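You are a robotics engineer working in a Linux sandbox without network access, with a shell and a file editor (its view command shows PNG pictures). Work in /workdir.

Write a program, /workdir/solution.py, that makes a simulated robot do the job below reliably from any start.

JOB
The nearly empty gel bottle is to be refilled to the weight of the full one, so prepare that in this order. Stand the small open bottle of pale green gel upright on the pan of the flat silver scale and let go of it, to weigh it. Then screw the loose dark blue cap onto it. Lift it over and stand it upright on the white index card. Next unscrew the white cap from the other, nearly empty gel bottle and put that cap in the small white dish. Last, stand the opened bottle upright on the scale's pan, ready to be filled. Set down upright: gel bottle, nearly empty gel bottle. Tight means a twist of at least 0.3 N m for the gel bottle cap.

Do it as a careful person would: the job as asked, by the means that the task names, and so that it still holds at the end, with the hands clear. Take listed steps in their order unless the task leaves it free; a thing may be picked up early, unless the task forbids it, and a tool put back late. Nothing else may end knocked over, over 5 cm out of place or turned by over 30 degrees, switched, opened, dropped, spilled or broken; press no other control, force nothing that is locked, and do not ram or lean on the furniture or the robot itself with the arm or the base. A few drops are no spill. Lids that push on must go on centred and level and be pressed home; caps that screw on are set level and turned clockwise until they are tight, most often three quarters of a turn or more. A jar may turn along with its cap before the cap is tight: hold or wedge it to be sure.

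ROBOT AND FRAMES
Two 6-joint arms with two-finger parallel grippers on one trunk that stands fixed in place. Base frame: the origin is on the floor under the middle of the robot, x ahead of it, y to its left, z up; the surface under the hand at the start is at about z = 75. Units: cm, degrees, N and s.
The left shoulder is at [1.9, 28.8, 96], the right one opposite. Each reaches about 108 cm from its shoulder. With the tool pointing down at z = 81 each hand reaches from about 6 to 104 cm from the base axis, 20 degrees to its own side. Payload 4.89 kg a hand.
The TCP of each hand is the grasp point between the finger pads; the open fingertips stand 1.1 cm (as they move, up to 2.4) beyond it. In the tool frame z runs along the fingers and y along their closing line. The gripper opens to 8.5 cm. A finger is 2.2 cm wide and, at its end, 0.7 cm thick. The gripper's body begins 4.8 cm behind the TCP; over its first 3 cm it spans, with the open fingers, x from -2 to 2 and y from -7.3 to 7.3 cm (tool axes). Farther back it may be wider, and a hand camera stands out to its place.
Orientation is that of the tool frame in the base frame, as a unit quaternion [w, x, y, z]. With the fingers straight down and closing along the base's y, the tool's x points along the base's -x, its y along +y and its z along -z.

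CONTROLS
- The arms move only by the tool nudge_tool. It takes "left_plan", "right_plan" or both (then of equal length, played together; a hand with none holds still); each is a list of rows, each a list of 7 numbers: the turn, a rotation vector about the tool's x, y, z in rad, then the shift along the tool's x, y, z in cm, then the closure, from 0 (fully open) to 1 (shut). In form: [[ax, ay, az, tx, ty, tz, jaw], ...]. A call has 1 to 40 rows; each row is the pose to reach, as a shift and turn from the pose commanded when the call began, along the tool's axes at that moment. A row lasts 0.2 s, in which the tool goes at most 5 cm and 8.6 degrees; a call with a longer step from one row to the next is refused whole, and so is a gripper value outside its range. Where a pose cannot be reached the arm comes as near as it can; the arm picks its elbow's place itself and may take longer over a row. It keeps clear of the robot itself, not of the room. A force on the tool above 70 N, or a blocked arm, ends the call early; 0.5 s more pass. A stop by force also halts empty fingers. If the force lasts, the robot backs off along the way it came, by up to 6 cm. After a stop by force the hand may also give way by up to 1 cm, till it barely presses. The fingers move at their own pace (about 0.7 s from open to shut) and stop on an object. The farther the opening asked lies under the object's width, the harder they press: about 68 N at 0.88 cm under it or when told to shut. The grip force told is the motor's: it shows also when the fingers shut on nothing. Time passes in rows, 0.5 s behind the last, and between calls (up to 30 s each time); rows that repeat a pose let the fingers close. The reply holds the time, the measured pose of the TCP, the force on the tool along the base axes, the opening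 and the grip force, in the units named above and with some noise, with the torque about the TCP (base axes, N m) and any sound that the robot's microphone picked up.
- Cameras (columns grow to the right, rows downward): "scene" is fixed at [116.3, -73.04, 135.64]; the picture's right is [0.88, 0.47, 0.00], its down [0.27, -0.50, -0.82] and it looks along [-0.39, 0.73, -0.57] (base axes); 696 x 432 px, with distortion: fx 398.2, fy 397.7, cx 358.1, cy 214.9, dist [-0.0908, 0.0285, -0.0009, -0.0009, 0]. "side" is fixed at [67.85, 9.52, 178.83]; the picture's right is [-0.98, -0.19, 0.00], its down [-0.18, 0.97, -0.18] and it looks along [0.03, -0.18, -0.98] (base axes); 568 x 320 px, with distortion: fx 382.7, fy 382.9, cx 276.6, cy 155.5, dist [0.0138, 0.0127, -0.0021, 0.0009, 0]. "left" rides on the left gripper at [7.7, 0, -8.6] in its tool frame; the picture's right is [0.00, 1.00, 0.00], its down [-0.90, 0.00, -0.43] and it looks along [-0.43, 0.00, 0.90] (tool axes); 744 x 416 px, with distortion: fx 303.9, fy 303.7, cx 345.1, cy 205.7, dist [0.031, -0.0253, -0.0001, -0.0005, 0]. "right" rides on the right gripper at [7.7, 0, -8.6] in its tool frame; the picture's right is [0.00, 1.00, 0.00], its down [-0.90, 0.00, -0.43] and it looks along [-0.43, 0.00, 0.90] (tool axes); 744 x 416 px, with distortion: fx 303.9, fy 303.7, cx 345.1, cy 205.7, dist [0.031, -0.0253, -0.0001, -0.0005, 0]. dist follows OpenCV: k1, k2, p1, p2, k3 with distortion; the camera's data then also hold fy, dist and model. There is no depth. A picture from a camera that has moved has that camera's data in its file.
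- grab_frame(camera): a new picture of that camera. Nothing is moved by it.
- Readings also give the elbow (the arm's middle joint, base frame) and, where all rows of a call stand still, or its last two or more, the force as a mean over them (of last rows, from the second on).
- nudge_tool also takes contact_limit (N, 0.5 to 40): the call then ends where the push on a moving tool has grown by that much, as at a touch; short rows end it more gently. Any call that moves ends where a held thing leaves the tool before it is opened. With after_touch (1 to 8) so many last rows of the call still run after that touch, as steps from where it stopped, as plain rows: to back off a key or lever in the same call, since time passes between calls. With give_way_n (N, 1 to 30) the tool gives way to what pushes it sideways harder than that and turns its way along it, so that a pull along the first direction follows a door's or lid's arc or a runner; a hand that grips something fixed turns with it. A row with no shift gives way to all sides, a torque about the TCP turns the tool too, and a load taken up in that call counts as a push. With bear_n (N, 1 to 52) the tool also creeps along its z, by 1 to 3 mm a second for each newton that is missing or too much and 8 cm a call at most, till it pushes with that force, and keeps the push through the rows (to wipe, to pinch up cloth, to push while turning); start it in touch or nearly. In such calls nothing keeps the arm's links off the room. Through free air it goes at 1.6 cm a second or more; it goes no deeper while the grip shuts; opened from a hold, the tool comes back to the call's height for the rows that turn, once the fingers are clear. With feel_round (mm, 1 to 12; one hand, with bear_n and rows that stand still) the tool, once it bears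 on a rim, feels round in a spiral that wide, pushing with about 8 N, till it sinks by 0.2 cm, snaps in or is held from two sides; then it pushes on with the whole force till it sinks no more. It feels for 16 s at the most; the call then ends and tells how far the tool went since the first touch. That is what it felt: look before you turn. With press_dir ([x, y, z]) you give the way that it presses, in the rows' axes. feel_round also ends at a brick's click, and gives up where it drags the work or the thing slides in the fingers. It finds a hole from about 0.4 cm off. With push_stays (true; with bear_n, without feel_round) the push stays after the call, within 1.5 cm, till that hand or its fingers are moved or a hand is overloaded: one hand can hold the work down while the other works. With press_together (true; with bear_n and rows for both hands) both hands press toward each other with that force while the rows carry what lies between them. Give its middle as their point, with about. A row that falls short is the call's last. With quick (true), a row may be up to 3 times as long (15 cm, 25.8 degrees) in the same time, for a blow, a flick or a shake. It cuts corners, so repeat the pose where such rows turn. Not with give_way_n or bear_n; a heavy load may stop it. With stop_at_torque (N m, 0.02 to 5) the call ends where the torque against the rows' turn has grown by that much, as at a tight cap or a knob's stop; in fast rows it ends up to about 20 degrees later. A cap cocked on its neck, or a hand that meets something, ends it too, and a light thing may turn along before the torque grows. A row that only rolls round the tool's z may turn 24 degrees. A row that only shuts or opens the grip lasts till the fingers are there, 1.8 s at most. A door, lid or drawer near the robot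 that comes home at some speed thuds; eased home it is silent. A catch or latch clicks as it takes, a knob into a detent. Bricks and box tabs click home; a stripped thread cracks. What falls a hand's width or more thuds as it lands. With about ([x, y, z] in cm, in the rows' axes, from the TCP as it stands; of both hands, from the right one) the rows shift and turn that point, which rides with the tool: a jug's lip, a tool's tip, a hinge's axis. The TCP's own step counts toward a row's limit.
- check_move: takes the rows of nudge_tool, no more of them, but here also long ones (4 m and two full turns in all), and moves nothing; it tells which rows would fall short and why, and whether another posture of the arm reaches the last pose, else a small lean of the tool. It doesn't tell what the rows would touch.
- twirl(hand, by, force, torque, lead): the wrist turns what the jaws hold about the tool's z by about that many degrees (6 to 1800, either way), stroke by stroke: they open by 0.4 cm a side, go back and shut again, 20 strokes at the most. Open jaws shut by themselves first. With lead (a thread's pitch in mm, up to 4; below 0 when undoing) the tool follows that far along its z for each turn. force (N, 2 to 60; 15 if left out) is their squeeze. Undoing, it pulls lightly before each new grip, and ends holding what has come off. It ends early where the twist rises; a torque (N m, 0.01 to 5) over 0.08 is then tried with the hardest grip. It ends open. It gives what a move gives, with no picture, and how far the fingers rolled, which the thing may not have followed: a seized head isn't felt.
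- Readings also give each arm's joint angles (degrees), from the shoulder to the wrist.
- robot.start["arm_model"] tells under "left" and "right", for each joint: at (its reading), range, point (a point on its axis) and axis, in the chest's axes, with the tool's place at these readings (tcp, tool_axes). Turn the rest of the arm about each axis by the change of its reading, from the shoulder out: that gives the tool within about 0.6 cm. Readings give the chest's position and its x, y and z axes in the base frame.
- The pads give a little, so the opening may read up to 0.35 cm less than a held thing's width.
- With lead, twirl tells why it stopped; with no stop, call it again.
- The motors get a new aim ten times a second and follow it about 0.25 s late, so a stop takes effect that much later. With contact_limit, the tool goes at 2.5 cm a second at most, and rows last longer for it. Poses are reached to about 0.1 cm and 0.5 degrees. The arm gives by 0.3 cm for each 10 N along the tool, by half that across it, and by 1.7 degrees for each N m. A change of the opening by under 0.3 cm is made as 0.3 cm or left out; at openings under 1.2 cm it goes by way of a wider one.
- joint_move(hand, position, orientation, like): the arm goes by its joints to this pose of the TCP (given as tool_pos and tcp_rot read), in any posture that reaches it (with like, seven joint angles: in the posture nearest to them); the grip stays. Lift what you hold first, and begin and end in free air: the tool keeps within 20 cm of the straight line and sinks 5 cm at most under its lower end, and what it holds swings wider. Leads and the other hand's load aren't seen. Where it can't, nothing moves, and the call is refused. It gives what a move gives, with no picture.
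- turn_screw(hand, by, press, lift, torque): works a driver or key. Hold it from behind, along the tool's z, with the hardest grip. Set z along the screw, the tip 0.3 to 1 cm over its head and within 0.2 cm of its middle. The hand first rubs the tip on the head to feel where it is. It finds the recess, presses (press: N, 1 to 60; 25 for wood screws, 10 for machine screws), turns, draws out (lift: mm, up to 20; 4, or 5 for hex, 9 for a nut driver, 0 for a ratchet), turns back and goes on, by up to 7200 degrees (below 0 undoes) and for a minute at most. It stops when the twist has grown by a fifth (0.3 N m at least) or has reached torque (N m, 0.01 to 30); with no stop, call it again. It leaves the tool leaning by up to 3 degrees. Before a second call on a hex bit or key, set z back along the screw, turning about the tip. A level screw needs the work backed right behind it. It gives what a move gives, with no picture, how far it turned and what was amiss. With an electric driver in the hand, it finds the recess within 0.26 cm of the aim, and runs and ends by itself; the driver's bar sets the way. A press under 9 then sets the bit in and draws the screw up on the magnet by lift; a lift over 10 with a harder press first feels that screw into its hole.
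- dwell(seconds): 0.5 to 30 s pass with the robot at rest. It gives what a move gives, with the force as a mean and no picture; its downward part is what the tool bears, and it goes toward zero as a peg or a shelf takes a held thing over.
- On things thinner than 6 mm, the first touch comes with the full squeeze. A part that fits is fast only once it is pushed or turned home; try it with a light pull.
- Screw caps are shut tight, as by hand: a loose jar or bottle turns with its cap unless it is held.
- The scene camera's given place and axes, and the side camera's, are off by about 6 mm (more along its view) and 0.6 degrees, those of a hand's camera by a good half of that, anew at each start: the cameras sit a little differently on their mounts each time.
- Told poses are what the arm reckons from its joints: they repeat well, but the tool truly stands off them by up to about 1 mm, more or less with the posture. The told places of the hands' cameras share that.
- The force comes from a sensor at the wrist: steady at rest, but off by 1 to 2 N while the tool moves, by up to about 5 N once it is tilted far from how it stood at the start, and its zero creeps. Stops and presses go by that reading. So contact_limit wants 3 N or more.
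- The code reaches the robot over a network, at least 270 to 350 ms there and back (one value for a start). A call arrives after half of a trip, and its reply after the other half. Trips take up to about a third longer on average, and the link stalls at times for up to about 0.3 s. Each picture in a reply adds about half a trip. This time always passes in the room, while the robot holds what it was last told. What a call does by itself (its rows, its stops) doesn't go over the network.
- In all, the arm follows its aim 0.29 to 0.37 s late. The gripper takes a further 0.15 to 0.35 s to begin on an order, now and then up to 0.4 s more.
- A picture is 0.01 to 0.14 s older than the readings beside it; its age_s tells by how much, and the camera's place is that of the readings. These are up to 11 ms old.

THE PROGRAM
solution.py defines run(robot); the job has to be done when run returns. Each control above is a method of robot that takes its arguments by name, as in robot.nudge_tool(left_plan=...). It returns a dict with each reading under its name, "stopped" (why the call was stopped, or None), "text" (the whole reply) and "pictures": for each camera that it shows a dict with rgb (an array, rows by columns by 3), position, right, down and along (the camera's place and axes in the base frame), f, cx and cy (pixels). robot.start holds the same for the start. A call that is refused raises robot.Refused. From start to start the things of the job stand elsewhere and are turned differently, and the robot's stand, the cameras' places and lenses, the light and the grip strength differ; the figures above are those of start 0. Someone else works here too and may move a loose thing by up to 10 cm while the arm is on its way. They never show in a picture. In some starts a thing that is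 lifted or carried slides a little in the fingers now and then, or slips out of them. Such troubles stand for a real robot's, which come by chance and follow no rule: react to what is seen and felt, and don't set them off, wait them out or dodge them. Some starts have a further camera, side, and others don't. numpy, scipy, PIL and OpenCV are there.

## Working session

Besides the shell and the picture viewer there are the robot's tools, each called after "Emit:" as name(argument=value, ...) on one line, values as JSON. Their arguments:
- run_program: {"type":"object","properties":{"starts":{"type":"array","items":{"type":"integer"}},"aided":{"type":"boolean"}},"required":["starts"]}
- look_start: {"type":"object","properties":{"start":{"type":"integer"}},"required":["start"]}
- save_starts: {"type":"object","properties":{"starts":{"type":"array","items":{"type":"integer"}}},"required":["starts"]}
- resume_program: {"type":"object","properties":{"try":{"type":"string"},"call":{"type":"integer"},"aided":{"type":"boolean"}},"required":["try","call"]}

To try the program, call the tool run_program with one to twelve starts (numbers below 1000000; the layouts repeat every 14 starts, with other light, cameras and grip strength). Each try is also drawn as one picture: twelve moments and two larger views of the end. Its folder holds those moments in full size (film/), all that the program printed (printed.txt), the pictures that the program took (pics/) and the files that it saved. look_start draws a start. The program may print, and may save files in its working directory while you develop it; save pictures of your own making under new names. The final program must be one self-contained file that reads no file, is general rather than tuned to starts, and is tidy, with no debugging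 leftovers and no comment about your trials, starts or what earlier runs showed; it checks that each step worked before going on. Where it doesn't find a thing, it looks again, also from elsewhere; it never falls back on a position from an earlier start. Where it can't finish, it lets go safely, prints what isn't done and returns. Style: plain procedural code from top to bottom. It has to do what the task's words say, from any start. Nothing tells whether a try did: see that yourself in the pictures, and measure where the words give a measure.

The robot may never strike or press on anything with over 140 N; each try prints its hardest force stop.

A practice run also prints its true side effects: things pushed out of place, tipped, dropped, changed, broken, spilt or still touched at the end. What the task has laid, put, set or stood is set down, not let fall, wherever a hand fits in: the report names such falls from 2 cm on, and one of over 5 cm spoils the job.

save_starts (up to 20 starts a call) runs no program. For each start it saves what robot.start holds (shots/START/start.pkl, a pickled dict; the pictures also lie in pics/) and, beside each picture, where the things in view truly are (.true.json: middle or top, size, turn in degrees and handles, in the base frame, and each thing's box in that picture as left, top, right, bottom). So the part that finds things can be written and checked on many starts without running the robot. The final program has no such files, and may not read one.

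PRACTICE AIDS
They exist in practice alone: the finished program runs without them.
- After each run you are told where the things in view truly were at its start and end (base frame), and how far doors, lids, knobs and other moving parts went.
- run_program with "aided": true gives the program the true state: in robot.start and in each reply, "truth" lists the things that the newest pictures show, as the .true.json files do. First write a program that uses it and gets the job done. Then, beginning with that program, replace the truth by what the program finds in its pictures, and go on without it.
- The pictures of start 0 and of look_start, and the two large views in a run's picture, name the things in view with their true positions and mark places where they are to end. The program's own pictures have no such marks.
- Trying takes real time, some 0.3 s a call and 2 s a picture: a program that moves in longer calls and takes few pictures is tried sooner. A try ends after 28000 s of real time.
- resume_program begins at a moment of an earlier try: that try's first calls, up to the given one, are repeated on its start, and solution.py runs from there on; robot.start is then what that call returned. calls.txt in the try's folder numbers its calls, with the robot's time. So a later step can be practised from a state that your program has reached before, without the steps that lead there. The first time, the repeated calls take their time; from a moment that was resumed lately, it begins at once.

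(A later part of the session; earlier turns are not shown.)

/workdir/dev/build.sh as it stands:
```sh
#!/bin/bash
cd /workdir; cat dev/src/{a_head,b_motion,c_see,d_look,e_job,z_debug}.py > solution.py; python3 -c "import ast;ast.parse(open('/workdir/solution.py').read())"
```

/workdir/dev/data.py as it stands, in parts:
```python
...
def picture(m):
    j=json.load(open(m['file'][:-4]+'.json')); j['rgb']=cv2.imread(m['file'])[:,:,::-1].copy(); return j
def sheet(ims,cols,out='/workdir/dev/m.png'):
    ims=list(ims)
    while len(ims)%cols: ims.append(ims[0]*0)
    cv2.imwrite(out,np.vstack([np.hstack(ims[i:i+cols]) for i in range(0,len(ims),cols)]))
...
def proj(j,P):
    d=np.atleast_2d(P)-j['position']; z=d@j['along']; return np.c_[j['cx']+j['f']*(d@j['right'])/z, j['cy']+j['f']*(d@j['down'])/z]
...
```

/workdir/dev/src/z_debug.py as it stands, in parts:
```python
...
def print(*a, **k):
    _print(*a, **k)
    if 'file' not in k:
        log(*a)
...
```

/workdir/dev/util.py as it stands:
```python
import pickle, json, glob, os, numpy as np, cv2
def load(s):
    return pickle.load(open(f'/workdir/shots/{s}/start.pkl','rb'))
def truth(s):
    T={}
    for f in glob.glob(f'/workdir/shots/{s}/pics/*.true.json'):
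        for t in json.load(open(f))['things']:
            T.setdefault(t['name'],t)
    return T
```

```bash
cd /workdir && cat dev/src/d_look.py dev/src/z_debug.py
```

```text
# ---------------------------------------------------------------- looking

def take_view(hand):
    return view_of(command("grab_frame", camera=hand)["pictures"][hand], hand)


def viewpoint(hand, xy, distance, forward, heading):
    """A pose in reach whose camera sees a place from as nearly above as can be, so many degrees ahead of it."""
    headings, leans = (grid.ravel() for grid in np.meshgrid(heading + np.arange(-180, 180, 15), (0, 10, 20, 30, 40)))
    poses = np.c_[np.zeros((len(leans), 3)), headings, leans]
    axes = axes_of(poses)
    sight = axes @ [-np.sin(np.radians(forward)), 0, np.cos(np.radians(forward))]
    poses[:, :3] = np.r_[xy[:2], TABLE] - distance * sight - axes @ CAMERA
    poses[:, 2] = np.maximum(poses[:, 2], HOVER)
    usable = in_reach(hand, poses) & (gaps_of(hand, poses, FULL_OPENING).min(1) > 1.5)
    if not usable.any():
        return None
    costs = leans / 5 + np.abs(headings - heading) / 45 + np.abs(arm_layout(hand, poses, False)[1]) / 150
    return poses[np.argmin(np.where(usable, costs, np.inf))]


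def survey(names, least_views):
    """Searches the table from high up for the named things, from more places as long as one is missing."""
    views, missing = [], list(names)
    unclamp()
    call_up("right")
    for x, y, heading in ((60, -28, 0), (60, 0, 0), (66, 4, 50), (72, -30, 70), (70, 2, -40), (72, -45, 20)):
        travel("right", np.array([x, y, TABLE + 33, heading, 0.0]), FULL_OPENING)
        views.append(take_view("right"))
        for name in missing[:] if len(views) >= least_views else ():
            place = locate(name, views)
            if place is not None:
                things[name] = place
                missing.remove(name)
        if not missing:
            return views
    raise Setback("could not find the " + " and the ".join(missing))


def inspect(hand, name):
    """Measures from close by where a thing stands now; where it is not seen, looks from farther and elsewhere."""
    close = (36, 18) if name in (SCALE, CARD, DISH) else (25, 9)
    for attempt in range(8):
        if attempt == 5:
            survey([name], 6)
        call_up(hand)
        distance, forward = close if attempt in (0, 5) or name in well_known else (40, 18)
        pose = viewpoint(hand, things[name], distance, forward, pose_of(hand)[3] + 75 * bool(attempt) * (-1) ** (attempt // 2))
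        well_known.discard(name)
        if pose is not None:
            travel(hand, pose, FULL_OPENING)
            shift = glance(hand, name)
            if shift is not None:
                well_known.add(name)
                if shift < 3 and distance == close[0]:
                    return
    well_known.discard(name)
    raise Setback(f"could not get a good look at the {name}")


def glance(hand, name):
    """Looks for a thing from where the hand is and notes its place. Returns how far that changed, or None."""
    place = locate(name, [take_view(hand)], things[name])
    if place is None:
        return None
    shift = np.linalg.norm(place[:2] - things[name][:2])
    if shift > MOVED:
        log('MOVED', name, things[name], place)
    if shift > MOVED or name not in well_known:
        things[name] = place
    return shift


def is_still_there(hand, name):
    shift = glance(hand, name)
    if shift is None or shift > MOVED:
        well_known.discard(name)
    return name in well_known




# ---------------------------------------------------------------- development wrapper
import json, traceback
np.set_printoptions(precision=2, suppress=True, linewidth=200)
TRUE = globals().get('TRUE', {})
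META = []
NAMES = {FULL: 'hand gel bottle', EMPTY: 'nearly empty gel bottle', BLUE: 'gel bottle cap', WHITE: 'white gel bottle cap',
         SCALE: 'parts scale', CARD: 'index card', DISH: 'small dish'}
FITS = []
if 'candidates' in globals():
    _candidates = candidates
    def candidates(*a):
        FITS[:] = _candidates(*a)
        return FITS[:]
LOG, CALLS = open('log.txt', 'w'), open('replies.txt', 'w')
N = [0]
def log(*a):
    print('[%3d %4.0f]' % (N[0], now.get('clock', 0)), *a, file=LOG, flush=True)
_print = print
def print(*a, **k):
    _print(*a, **k)
    if 'file' not in k:
        log(*a)
_command = command
def command(control, **arguments):
    reply = _command(control, **arguments)
    N[0] += 1
    hand = 'left' if 'left_plan' in arguments or arguments.get('hand') == 'left' or arguments.get('camera') == 'left' else 'right'
    print(N[0], control, '%.1f' % now['clock'], '>'.join(f.name for f in traceback.extract_stack()[-5:-1]), hand, pose_of(hand), 'w', now[hand + '_gripper_width'], 'g', now[hand + '_grasp_force'],
          'F', now[hand + '_wrist_force'], 'T', now[hand + '_wrist_torque'], reply.get('stopped') or '', file=CALLS, flush=True)
    for t in reply.get('truth', []):
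        old = TRUE.get(t['name'])
        mine = {v: k for k, v in globals().get('NAMES', {}).items()}.get(t['name'])
        if control == 'grab_frame' and 'centre' in t and old and np.linalg.norm(np.subtract(old['centre'], t['centre'])) > 0.5:
            if mine in things and np.linalg.norm(things[mine][:2] - t['centre'][:2]) > 1.0:
                log('TRUTH CHANGED', t['name'], old['centre'], t['centre'], t.get('tilt'), 'hands', pose_of('left'), pose_of('right'))
        for h in held:
            if control == 'grab_frame' and held[h][0] == mine:
                log('load', mine, 'off', np.r_[t['centre'][:2], t['foot_top_z'][0]] - foot_of_load(h), 'tilt', t.get('tilt'))
        TRUE[t['name']] = t
    if reply.get('stopped') and 'as much as was asked' not in reply['stopped']:
        log('STOP', control, reply['stopped'])
    for line in reply['text'].split('\n'):
        if 'sound' in line or 'heard' in line:
            log('SOUND', line)
    if control == 'grab_frame':
        cam = arguments['camera']
        META.append(dict(camera=cam, clock=now['clock'], truth={k: v for k, v in TRUE.items()}, fresh=[t['name'] for t in reply.get('truth', [])],
                         poses={h: pose_of(h).tolist() for h in SIDE}, widths={h: now[h + '_gripper_width'] for h in SIDE},
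                         joints={h: now[h + '_joint angles'] for h in SIDE},
                         held={h: [v[0], v[1].tolist()] for h, v in held.items()}, cap_on=dict(cap_on),
                         things={k: v.tolist() for k, v in things.items()},
                         stack=[f.name for f in traceback.extract_stack()][-8:]))
    return reply
_locate = locate
def locate(name, views, near=None, *a, **k):
    place = _locate(name, views, near, *a, **k)
    t = TRUE.get(NAMES[name])
    scores = [round(float(f[0]), 2) for f in FITS]
    if place is None:
        log('NOTFOUND', name, 'pic', len(META) - 1, scores, t and t['centre'])
    elif t and np.linalg.norm(place[:2] - t['centre'][:2]) > (1.0 if len(views) == 1 else 1.5):
        log('VISERR', name, 'pic', len(META) - 1, place[:2] - t['centre'][:2], scores)
    if META:
        META[-1].setdefault('asked', []).append([name, len(views), None if near is None else list(map(float, near)), None if place is None else list(map(float, place))])
    return place
_run = run
def run(robot):
    for t in robot.start.get('truth', []):
        TRUE[t['name']] = t
    try:
        _run(robot)
    finally:
        json.dump(META, open('meta.json', 'w'))
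```

```bash
cd /workdir && dev/build.sh && export OMP_NUM_THREADS=1 OPENBLAS_NUM_THREADS=1 && (timeout 500 python3 dev/mock.py all 0 2 2>&1 | tail -30); ls runs/015_start32/pics | head -40
```

```text
1 1 t=517 calls=169 pics=32 high=20 carries=6 [0.3 0.4 0.1] [] []
0 0 t=518 calls=166 pics=32 high=13 carries=6 [0.2 0.1 0.1] [] []
2 2 t=519 calls=168 pics=32 high=12 carries=6 [0.6 0.6 0.1] [] []
3 3 t=490 calls=159 pics=30 high=17 carries=5 [0.1 0.2 0.7] [] []
5 5 t=509 calls=169 pics=32 high=20 carries=6 [0.4 0.2 0.2] [] []
4 4 t=515 calls=167 pics=32 high=18 carries=6 [0.4 0.3 0.3] [] []
6 6 t=528 calls=175 pics=35 high=18 carries=6 [0.2 0.1 0.4] [] ['Setback: the dish is not where it was.']
7 7 t=569 calls=187 pics=34 high=19 carries=8 [0.2 0.1 0.1] [] []
8 8 t=514 calls=167 pics=32 high=14 carries=6 [0.5 0.5 0.3] [] []
9 9 t=501 calls=165 pics=32 high=21 carries=6 [0.3 0.2 0.3] [] []
10 10 t=520 calls=170 pics=32 high=19 carries=6 [0.1 0.1 0.3] [] []
11 11 t=494 calls=165 pics=32 high=17 carries=6 [0.2 0.2 0.1] [] []
12 12 t=475 calls=156 pics=30 high=11 carries=5 [0.4 0.2 0.3] [] []
13 13 t=517 calls=170 pics=32 high=13 carries=6 [0.3 0.2 0.8] [] []
0 100 t=519 calls=167 pics=32 high=13 carries=6 [0.2 0.3 0.3] ['(moved card)'] []
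1 101 t=518 calls=171 pics=33 high=20 carries=6 [0.1 0.1 0.5] ['(moved nearly empty bottle)'] []
2 102 t=516 calls=170 pics=33 high=14 carries=6 [0.2 0.2 0.5] ['(moved blue cap)'] []
3 103 t=495 calls=165 pics=33 high=14 carries=5 [0.4 0.4 0.5] ['(moved blue cap)'] ['Setback: the blue cap is not where it was.']
4 104 t=513 calls=168 pics=33 high=17 carries=6 [0.  0.1 0. ] ['(moved card)'] []
5 105 t=515 calls=171 pics=33 high=20 carries=6 [0.1 0.3 0.3] ['(moved nearly empty bottle)'] []
6 106 t=548 calls=181 pics=36 high=15 carries=6 [0.2 0.2 0.2] ['(moved blue cap)'] ['Setback: the fingers missed the blue cap.']
7 107 t=580 calls=190 pics=35 high=20 carries=8 [0.3 0.5 0.2] ['(moved full bottle)'] []
8 108 t=523 calls=169 pics=33 high=18 carries=6 [0.3 0.5 0.6] ['(moved full bottle)'] []
9 109 t=618 calls=208 pics=39 high=21 carries=8 [0.2 0.2 0.3] ['(moved blue cap)'] ['Setback: there is no room round the blue cap.']
10 110 t=527 calls=172 pics=33 high=17 carries=6 [0.3 0.2 0.1] ['(moved blue cap)'] []
11 111 t=500 calls=171 pics=35 high=14 carries=6 [0.2 0.2 0.1] ['(moved blue cap)'] ['Setback: the blue cap is not where it was.']
12 112 t=486 calls=159 pics=31 high=13 carries=5 [0.2 0.2 0.4] ['(moved full bottle)'] []
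13 113 t=541 calls=182 pics=36 high=13 carries=7 [0.5 0.6 0.4] ['(moved nearly empty bottle)', 'hit left nearly empty bottle'] ['Setback: the fingers did not close on the nearly empty bottle.']
122_right.json
122_right.png
124_right.json
124_right.png
127_right.json
127_right.png
129_right.json
129_right.png
133_right.json
133_right.png
135_right.json
135_right.png
138_right.json
138_right.png
141_right.json
141_right.png
143_right.json
143_right.png
148_right.json
148_right.png
150_right.json
150_right.png
```

```bash
cd /workdir && export OMP_NUM_THREADS=1 OPENBLAS_NUM_THREADS=1 && cat dev/evalv.py dev/data.py && RUNS="012_*" timeout 500 python3 dev/evalv.py near 2>&1 | tail -40
```

```text
import sys, types, time, pickle; sys.path.insert(0,'/workdir/dev')
from data import *
from util import load
from scipy.spatial.transform import Rotation as R
def module():
    S = types.ModuleType('S'); exec(compile(''.join(open(f'/workdir/dev/src/{n}.py').read() for n in ('a_head','b_motion','c_see','d_look','e_job')), 'sol', 'exec'), S.__dict__)
    st = load(0)
    for h in S.SIDE: S.link[h] = np.add(st["chest position"], st["arm_model"][h]["point"][0])
    S.log = lambda *a: None
    return S
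def restore(S, m):
    for h in S.SIDE:
        p = np.array(m['poses'][h]); S.now[h+'_tool_pos'] = p[:3]; S.now[h+'_tcp_rot'] = np.roll(R.from_matrix(S.axes_of(p)).as_quat(), 1)
        S.now[h+'_gripper_width'] = m['widths'][h]; S.now[h+'_joint angles'] = m['joints'][h]
    S.held.clear(); S.held.update({h: (v[0], np.array(v[1])) for h, v in m['held'].items()})
    S.cap_on.clear(); S.cap_on.update(m['cap_on']); S.things.clear(); S.things.update({k: np.array(v) for k, v in m['things'].items()})
    return S.view_of(picture(m), m['camera'])
def cands(S, n, views, near=None):
    return sorted(S.candidates(n, views, [S.mask_for(n, v) for v in views], near), key=lambda f: -f[0])
def true_of(m, n):
    t = m['truth'][NAMES[n]]; return np.array([*t['centre'][:2], t['yaw'] + (90 if n == 'scale' else 0), t['foot_top_z'][0]])
def one_run(run):
    S = module(); ms = shots(run); out = []
    def note(kind, m, n, fits, dt):
        t = true_of(m, n); d = [np.linalg.norm(f[1][:2]-t[:2]) for f in fits]
        wrong = max([f[0] for f, x in zip(fits, d) if x > 2] + [0]); right = [f for f, x in zip(fits, d) if x <= 2]
        r = right[0] if right else (0, fits[0][1]); e = r[1][:2]-t[:2]; h = m['poses'][m['camera']][3]
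        out.append(dict(kind=kind, run=run, k=m['k'], name=n, score=r[0], wrong=wrong, err=np.array([e@S.unit(h), e@S.unit(h+90)]), dyaw=S.wrap(r[1][2]-t[2], 180), dt=dt, cam=m['camera'], place=fits[0][1]))
    if MODE in ('all', 'survey'):
        views = [restore(S, m) for m in ms[:3]]; S.things.clear()
        for n in (S.SCALE, S.CARD, S.DISH, S.EMPTY, S.FULL, S.BLUE):
            t0 = time.time(); fits = cands(S, n, views); note('survey', ms[2], n, fits, time.time()-t0); S.things[n] = fits[0][1]
    for m in ms[3:] if MODE in ('all', 'near') else []:
        view = restore(S, m)
        for n, _, near, _ in m.get('asked', []):
            if near is None or (ONLY and ONLY not in n): continue
            t0 = time.time(); fits = cands(S, n, [view], np.array(near)); st = m['stack']
            if 'bottle' in n:
                for f in fits[:1]: f[1][2] = S.yaw_of_bottle(n, f[1], view)
            kind = ('side' if m['poses'][m['camera']][4] < -40 else 'hover' if 'lower_onto' in st else 'loaded' if m['held'] else 'inspect') + (' on' if true_of(m, n)[3] > 75.1 else '') + (' capped' if n in m['cap_on'] else '')
            note(kind, m, n, fits, time.time()-t0)
    return out
MODE = sys.argv[1] if len(sys.argv) > 1 else 'all'; ONLY = sys.argv[2] if len(sys.argv) > 2 else ''
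if __name__ == '__main__':
    from multiprocessing import Pool
    cv2.setNumThreads(1)
    runs = sorted({m['run'] for p in os.environ.get('RUNS', '011_*').split() for m in shots(p)})
    with Pool(2) as p: res = sum(p.map(one_run, runs, chunksize=1), [])
    pickle.dump(res, open('/workdir/dev/res.pkl', 'wb'))
    for key in sorted({(r['name'], r['kind']) for r in res}):
        rs = [r for r in res if (r['name'], r['kind']) == key]; g = lambda k: np.array([r[k] for r in rs]); e = g('err'); ok = g('score') > 0
        worst = min(rs, key=lambda r: r['score']-r['wrong'])
        print('%-12s %-17s n=%2d score %.2f/%.2f wrong %.2f/%.2f bad %d | err %5.2f %5.2f max %.2f | yaw %2.0f/%2.0f | %.1fs worst %s.%d %.2f %.2f' % (key[0][-12:], key[1], len(rs), g('score').min(), np.median(g('score')), np.median(g('wrong')), g('wrong').max(), (g('wrong') >= g('score')).sum(),
              *(e[ok].mean(0) if ok.any() else (0, 0)), np.linalg.norm(e[ok], axis=1).max() if ok.any() else 0, *((np.median(abs(g('dyaw')[ok])), abs(g('dyaw')[ok]).max()) if ok.any() and 'cap' not in key[0] and key[0] != 'dish' else (0, 0)), g('dt').mean(), worst['run'][-2:], worst['k'], worst['score'], worst['wrong']))
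import json, glob, numpy as np, cv2, os
def shots(pattern='011_*'):
    out=[]
    for d in sorted(glob.glob('/workdir/runs/'+pattern)):
        if not os.path.exists(d+'/meta.json'): continue
        M=json.load(open(d+'/meta.json')); F=[f for f in sorted(glob.glob(d+'/pics/*.png')) if '/000_' not in f]
        assert len(M)==len(F),(d,len(M),len(F))
        for k,(m,f) in enumerate(zip(M,F)):
            m.update(file=f,run=d.split('/')[-1],k=k); out.append(m)
    return out
def picture(m):
    j=json.load(open(m['file'][:-4]+'.json')); j['rgb']=cv2.imread(m['file'])[:,:,::-1].copy(); return j
def sheet(ims,cols,out='/workdir/dev/m.png'):
    ims=list(ims)
    while len(ims)%cols: ims.append(ims[0]*0)
    cv2.imwrite(out,np.vstack([np.hstack(ims[i:i+cols]) for i in range(0,len(ims),cols)]))
NAMES={"full bottle":'hand gel bottle',"nearly empty bottle":'nearly empty gel bottle',"blue cap":'gel bottle cap',"white cap":'white gel bottle cap',"scale":'parts scale',"card":'index card',"dish":'small dish'}
def proj(j,P):
    d=np.atleast_2d(P)-j['position']; z=d@j['along']; return np.c_[j['cx']+j['f']*(d@j['right'])/z, j['cy']+j['f']*(d@j['down'])/z]
def crop(m,name,size=150,im=None):
    j=json.load(open(m['file'][:-4]+'.json')); im=cv2.imread(m['file']) if im is None else im
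    u,v=proj(j,m['truth'][NAMES[name]]['centre'])[0]
    c=cv2.getRectSubPix(im,(size,size),(float(u),float(v))); cv2.putText(c,m['run'][-2:]+'.%d'%m['k'],(2,10),0,0.35,(0,255,255),1); return c
blue cap     hover             n=14 score 0.56/0.68 wrong 0.04/0.08 bad 0 | err  0.05 -0.00 max 0.81 | yaw  0/ 0 | 0.2s worst 28.13 0.59 0.03
blue cap     inspect           n=13 score 0.80/0.95 wrong 0.03/0.06 bad 0 | err  0.15 -0.05 max 0.92 | yaw  0/ 0 | 0.2s worst 28.12 0.80 0.03
card         inspect           n=22 score 0.96/1.00 wrong 0.38/0.49 bad 0 | err  0.01 -0.06 max 0.80 | yaw  0/ 1 | 0.5s worst 27.16 0.98 0.48
card         loaded            n=11 score 0.91/1.00 wrong 0.51/0.82 bad 0 | err  0.04 -0.01 max 0.70 | yaw  0/ 1 | 0.6s worst 33.16 1.00 0.82
dish         inspect           n=21 score 0.71/0.96 wrong 0.00/0.03 bad 0 | err -0.04 -0.14 max 1.08 | yaw  0/ 0 | 0.1s worst 35.30 0.71 0.00
dish         loaded            n=11 score 0.53/0.90 wrong 0.11/0.33 bad 0 | err -0.06 -0.06 max 0.92 | yaw  0/ 0 | 0.1s worst 35.28 0.53 0.33
full bottle  hover             n=25 score 0.82/0.92 wrong 0.21/0.69 bad 0 | err  0.10 -0.01 max 0.86 | yaw  4/52 | 0.6s worst 30.5 0.91 0.69
full bottle  hover capped      n=11 score 0.68/0.77 wrong 0.06/0.24 bad 0 | err -0.11  0.02 max 0.62 | yaw  8/12 | 0.9s worst 37.15 0.79 0.24
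full bottle  hover on          n=12 score 0.62/0.72 wrong 0.29/0.63 bad 0 | err  0.02 -0.07 max 0.88 | yaw  4/16 | 0.7s worst 35.13 0.72 0.63
full bottle  inspect           n=12 score 0.89/0.97 wrong 0.14/0.65 bad 0 | err -0.03 -0.08 max 0.76 | yaw  2/ 9 | 0.6s worst 28.4 0.94 0.65
full bottle  inspect on        n=12 score 0.68/0.80 wrong 0.08/0.62 bad 0 | err -0.07 -0.01 max 0.73 | yaw  2/28 | 0.6s worst 31.7 0.93 0.62
full bottle  inspect on capped n=11 score 0.58/0.66 wrong 0.00/0.21 bad 0 | err  0.19  0.00 max 0.99 | yaw  4/22 | 0.8s worst 28.17 0.67 0.20
full bottle  side              n=12 score 0.77/0.97 wrong 0.00/0.46 bad 0 | err -0.06 -0.06 max 0.89 | yaw  2/ 6 | 0.6s worst 28.11 0.77 0.36
empty bottle hover             n=11 score 0.66/0.75 wrong 0.20/0.30 bad 0 | err  0.17 -0.08 max 0.91 | yaw  4/14 | 0.6s worst 27.31 0.67 0.27
empty bottle hover capped      n=22 score 0.79/0.87 wrong 0.21/0.45 bad 0 | err -0.03 -0.01 max 0.67 | yaw  6/86 | 0.9s worst 30.21 0.82 0.45
empty bottle inspect capped    n=11 score 0.91/0.95 wrong 0.24/0.34 bad 0 | err -0.11 -0.02 max 0.73 | yaw  2/16 | 0.8s worst 33.19 0.98 0.34
empty bottle inspect on        n=11 score 0.41/0.63 wrong 0.08/0.56 bad 0 | err  0.09  0.02 max 0.83 | yaw  0/ 8 | 0.6s worst 31.28 0.63 0.56
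empty bottle side capped       n=11 score 0.88/0.96 wrong 0.12/0.22 bad 0 | err -0.02 -0.14 max 0.78 | yaw  4/12 | 0.8s worst 36.22 0.97 0.22
scale        inspect           n=36 score 0.69/0.96 wrong 0.48/0.57 bad 0 | err -0.12 -0.10 max 0.95 | yaw  0/ 1 | 0.5s worst 28.3 0.73 0.48
scale        loaded            n=23 score 0.45/0.83 wrong 0.58/0.88 bad 1 | err  0.35 -0.06 max 1.26 | yaw  0/ 3 | 0.6s worst 34.27 0.80 0.80
white cap    hover             n= 9 score 0.91/0.98 wrong 0.14/0.50 bad 0 | err  0.16 -0.16 max 0.67 | yaw  0/ 0 | 0.1s worst 37.24 1.00 0.50
white cap    inspect on        n=11 score 0.99/1.00 wrong 0.41/0.62 bad 0 | err  0.07 -0.10 max 1.05 | yaw  0/ 0 | 0.1s worst 28.26 1.00 0.62
```

```bash
cd /workdir && cat > dev/t1.py <<'E'
import sys; sys.path.insert(0,'/workdir/dev')
from data import *
M=json.load(open('runs/015_start32/meta.json')); F=sorted(glob.glob('runs/015_start32/pics/*.png'))
print(len(M),len(F))
F=F[-len(M):]
ims=[]
for k,(m,f) in enumerate(zip(M,F)):
    m.update(file=f,run='015_start32',k=k)
    j=picture(m); u,v=proj(j,[75.4,-1.4,76.2])[0]
    c=cv2.getRectSubPix(cv2.imread(f),(110,110),(float(u),float(v))); ims.append(cv2.resize(c,(330,330),interpolation=cv2.INTER_CUBIC))
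    print(k,np.round(m['poses']['right'],1),np.round(j['position'],1))
sheet(ims,4)
print(M[-1]['truth'].get('gel bottle cap'))
E
python3 dev/t1.py
```

```text
11 11
0 [ 72.   -5.9 100.    0.   -0.1] [ 64.4  -5.9 108.6]
1 [77.1 -1.  88.   0.   0.2] [69.3 -1.1 96.6]
2 [76.   0.  88.  59.9  0.1] [72.1 -6.6 96.6]
3 [ 74.   -0.   88.  120.1  -0. ] [77.9 -6.6 96.7]
4 [ 76.   -3.   88.  -59.9   0.2] [72.2  3.7 96.6]
5 [  74.    -3.    88.  -100.1   -0. ] [75.3  4.5 96.6]
6 [ 75.1   5.   88.   90.1 -24.8] [75.   1.6 99.1]
7 [ 70.    3.1  88.  135.1 -25.1] [72.3  0.7 99.1]
8 [ 67.9  -1.   88.  179.8 -24.7] [71.3 -1.1 99. ]
9 [ 75.   -8.   88.1 -89.8 -25. ] [75.1 -4.7 99.1]
10 [  70.    -6.    88.  -135.2  -25.2] [72.3 -3.6 99.1]
{'name': 'gel bottle cap', 'centre': [75.4, -1.4, 76.2], 'size': [2.3, 2.3, 2.0], 'yaw': 146.0, 'tilt': 90, 'foot_top_z': [74.6, 77.8]}
```

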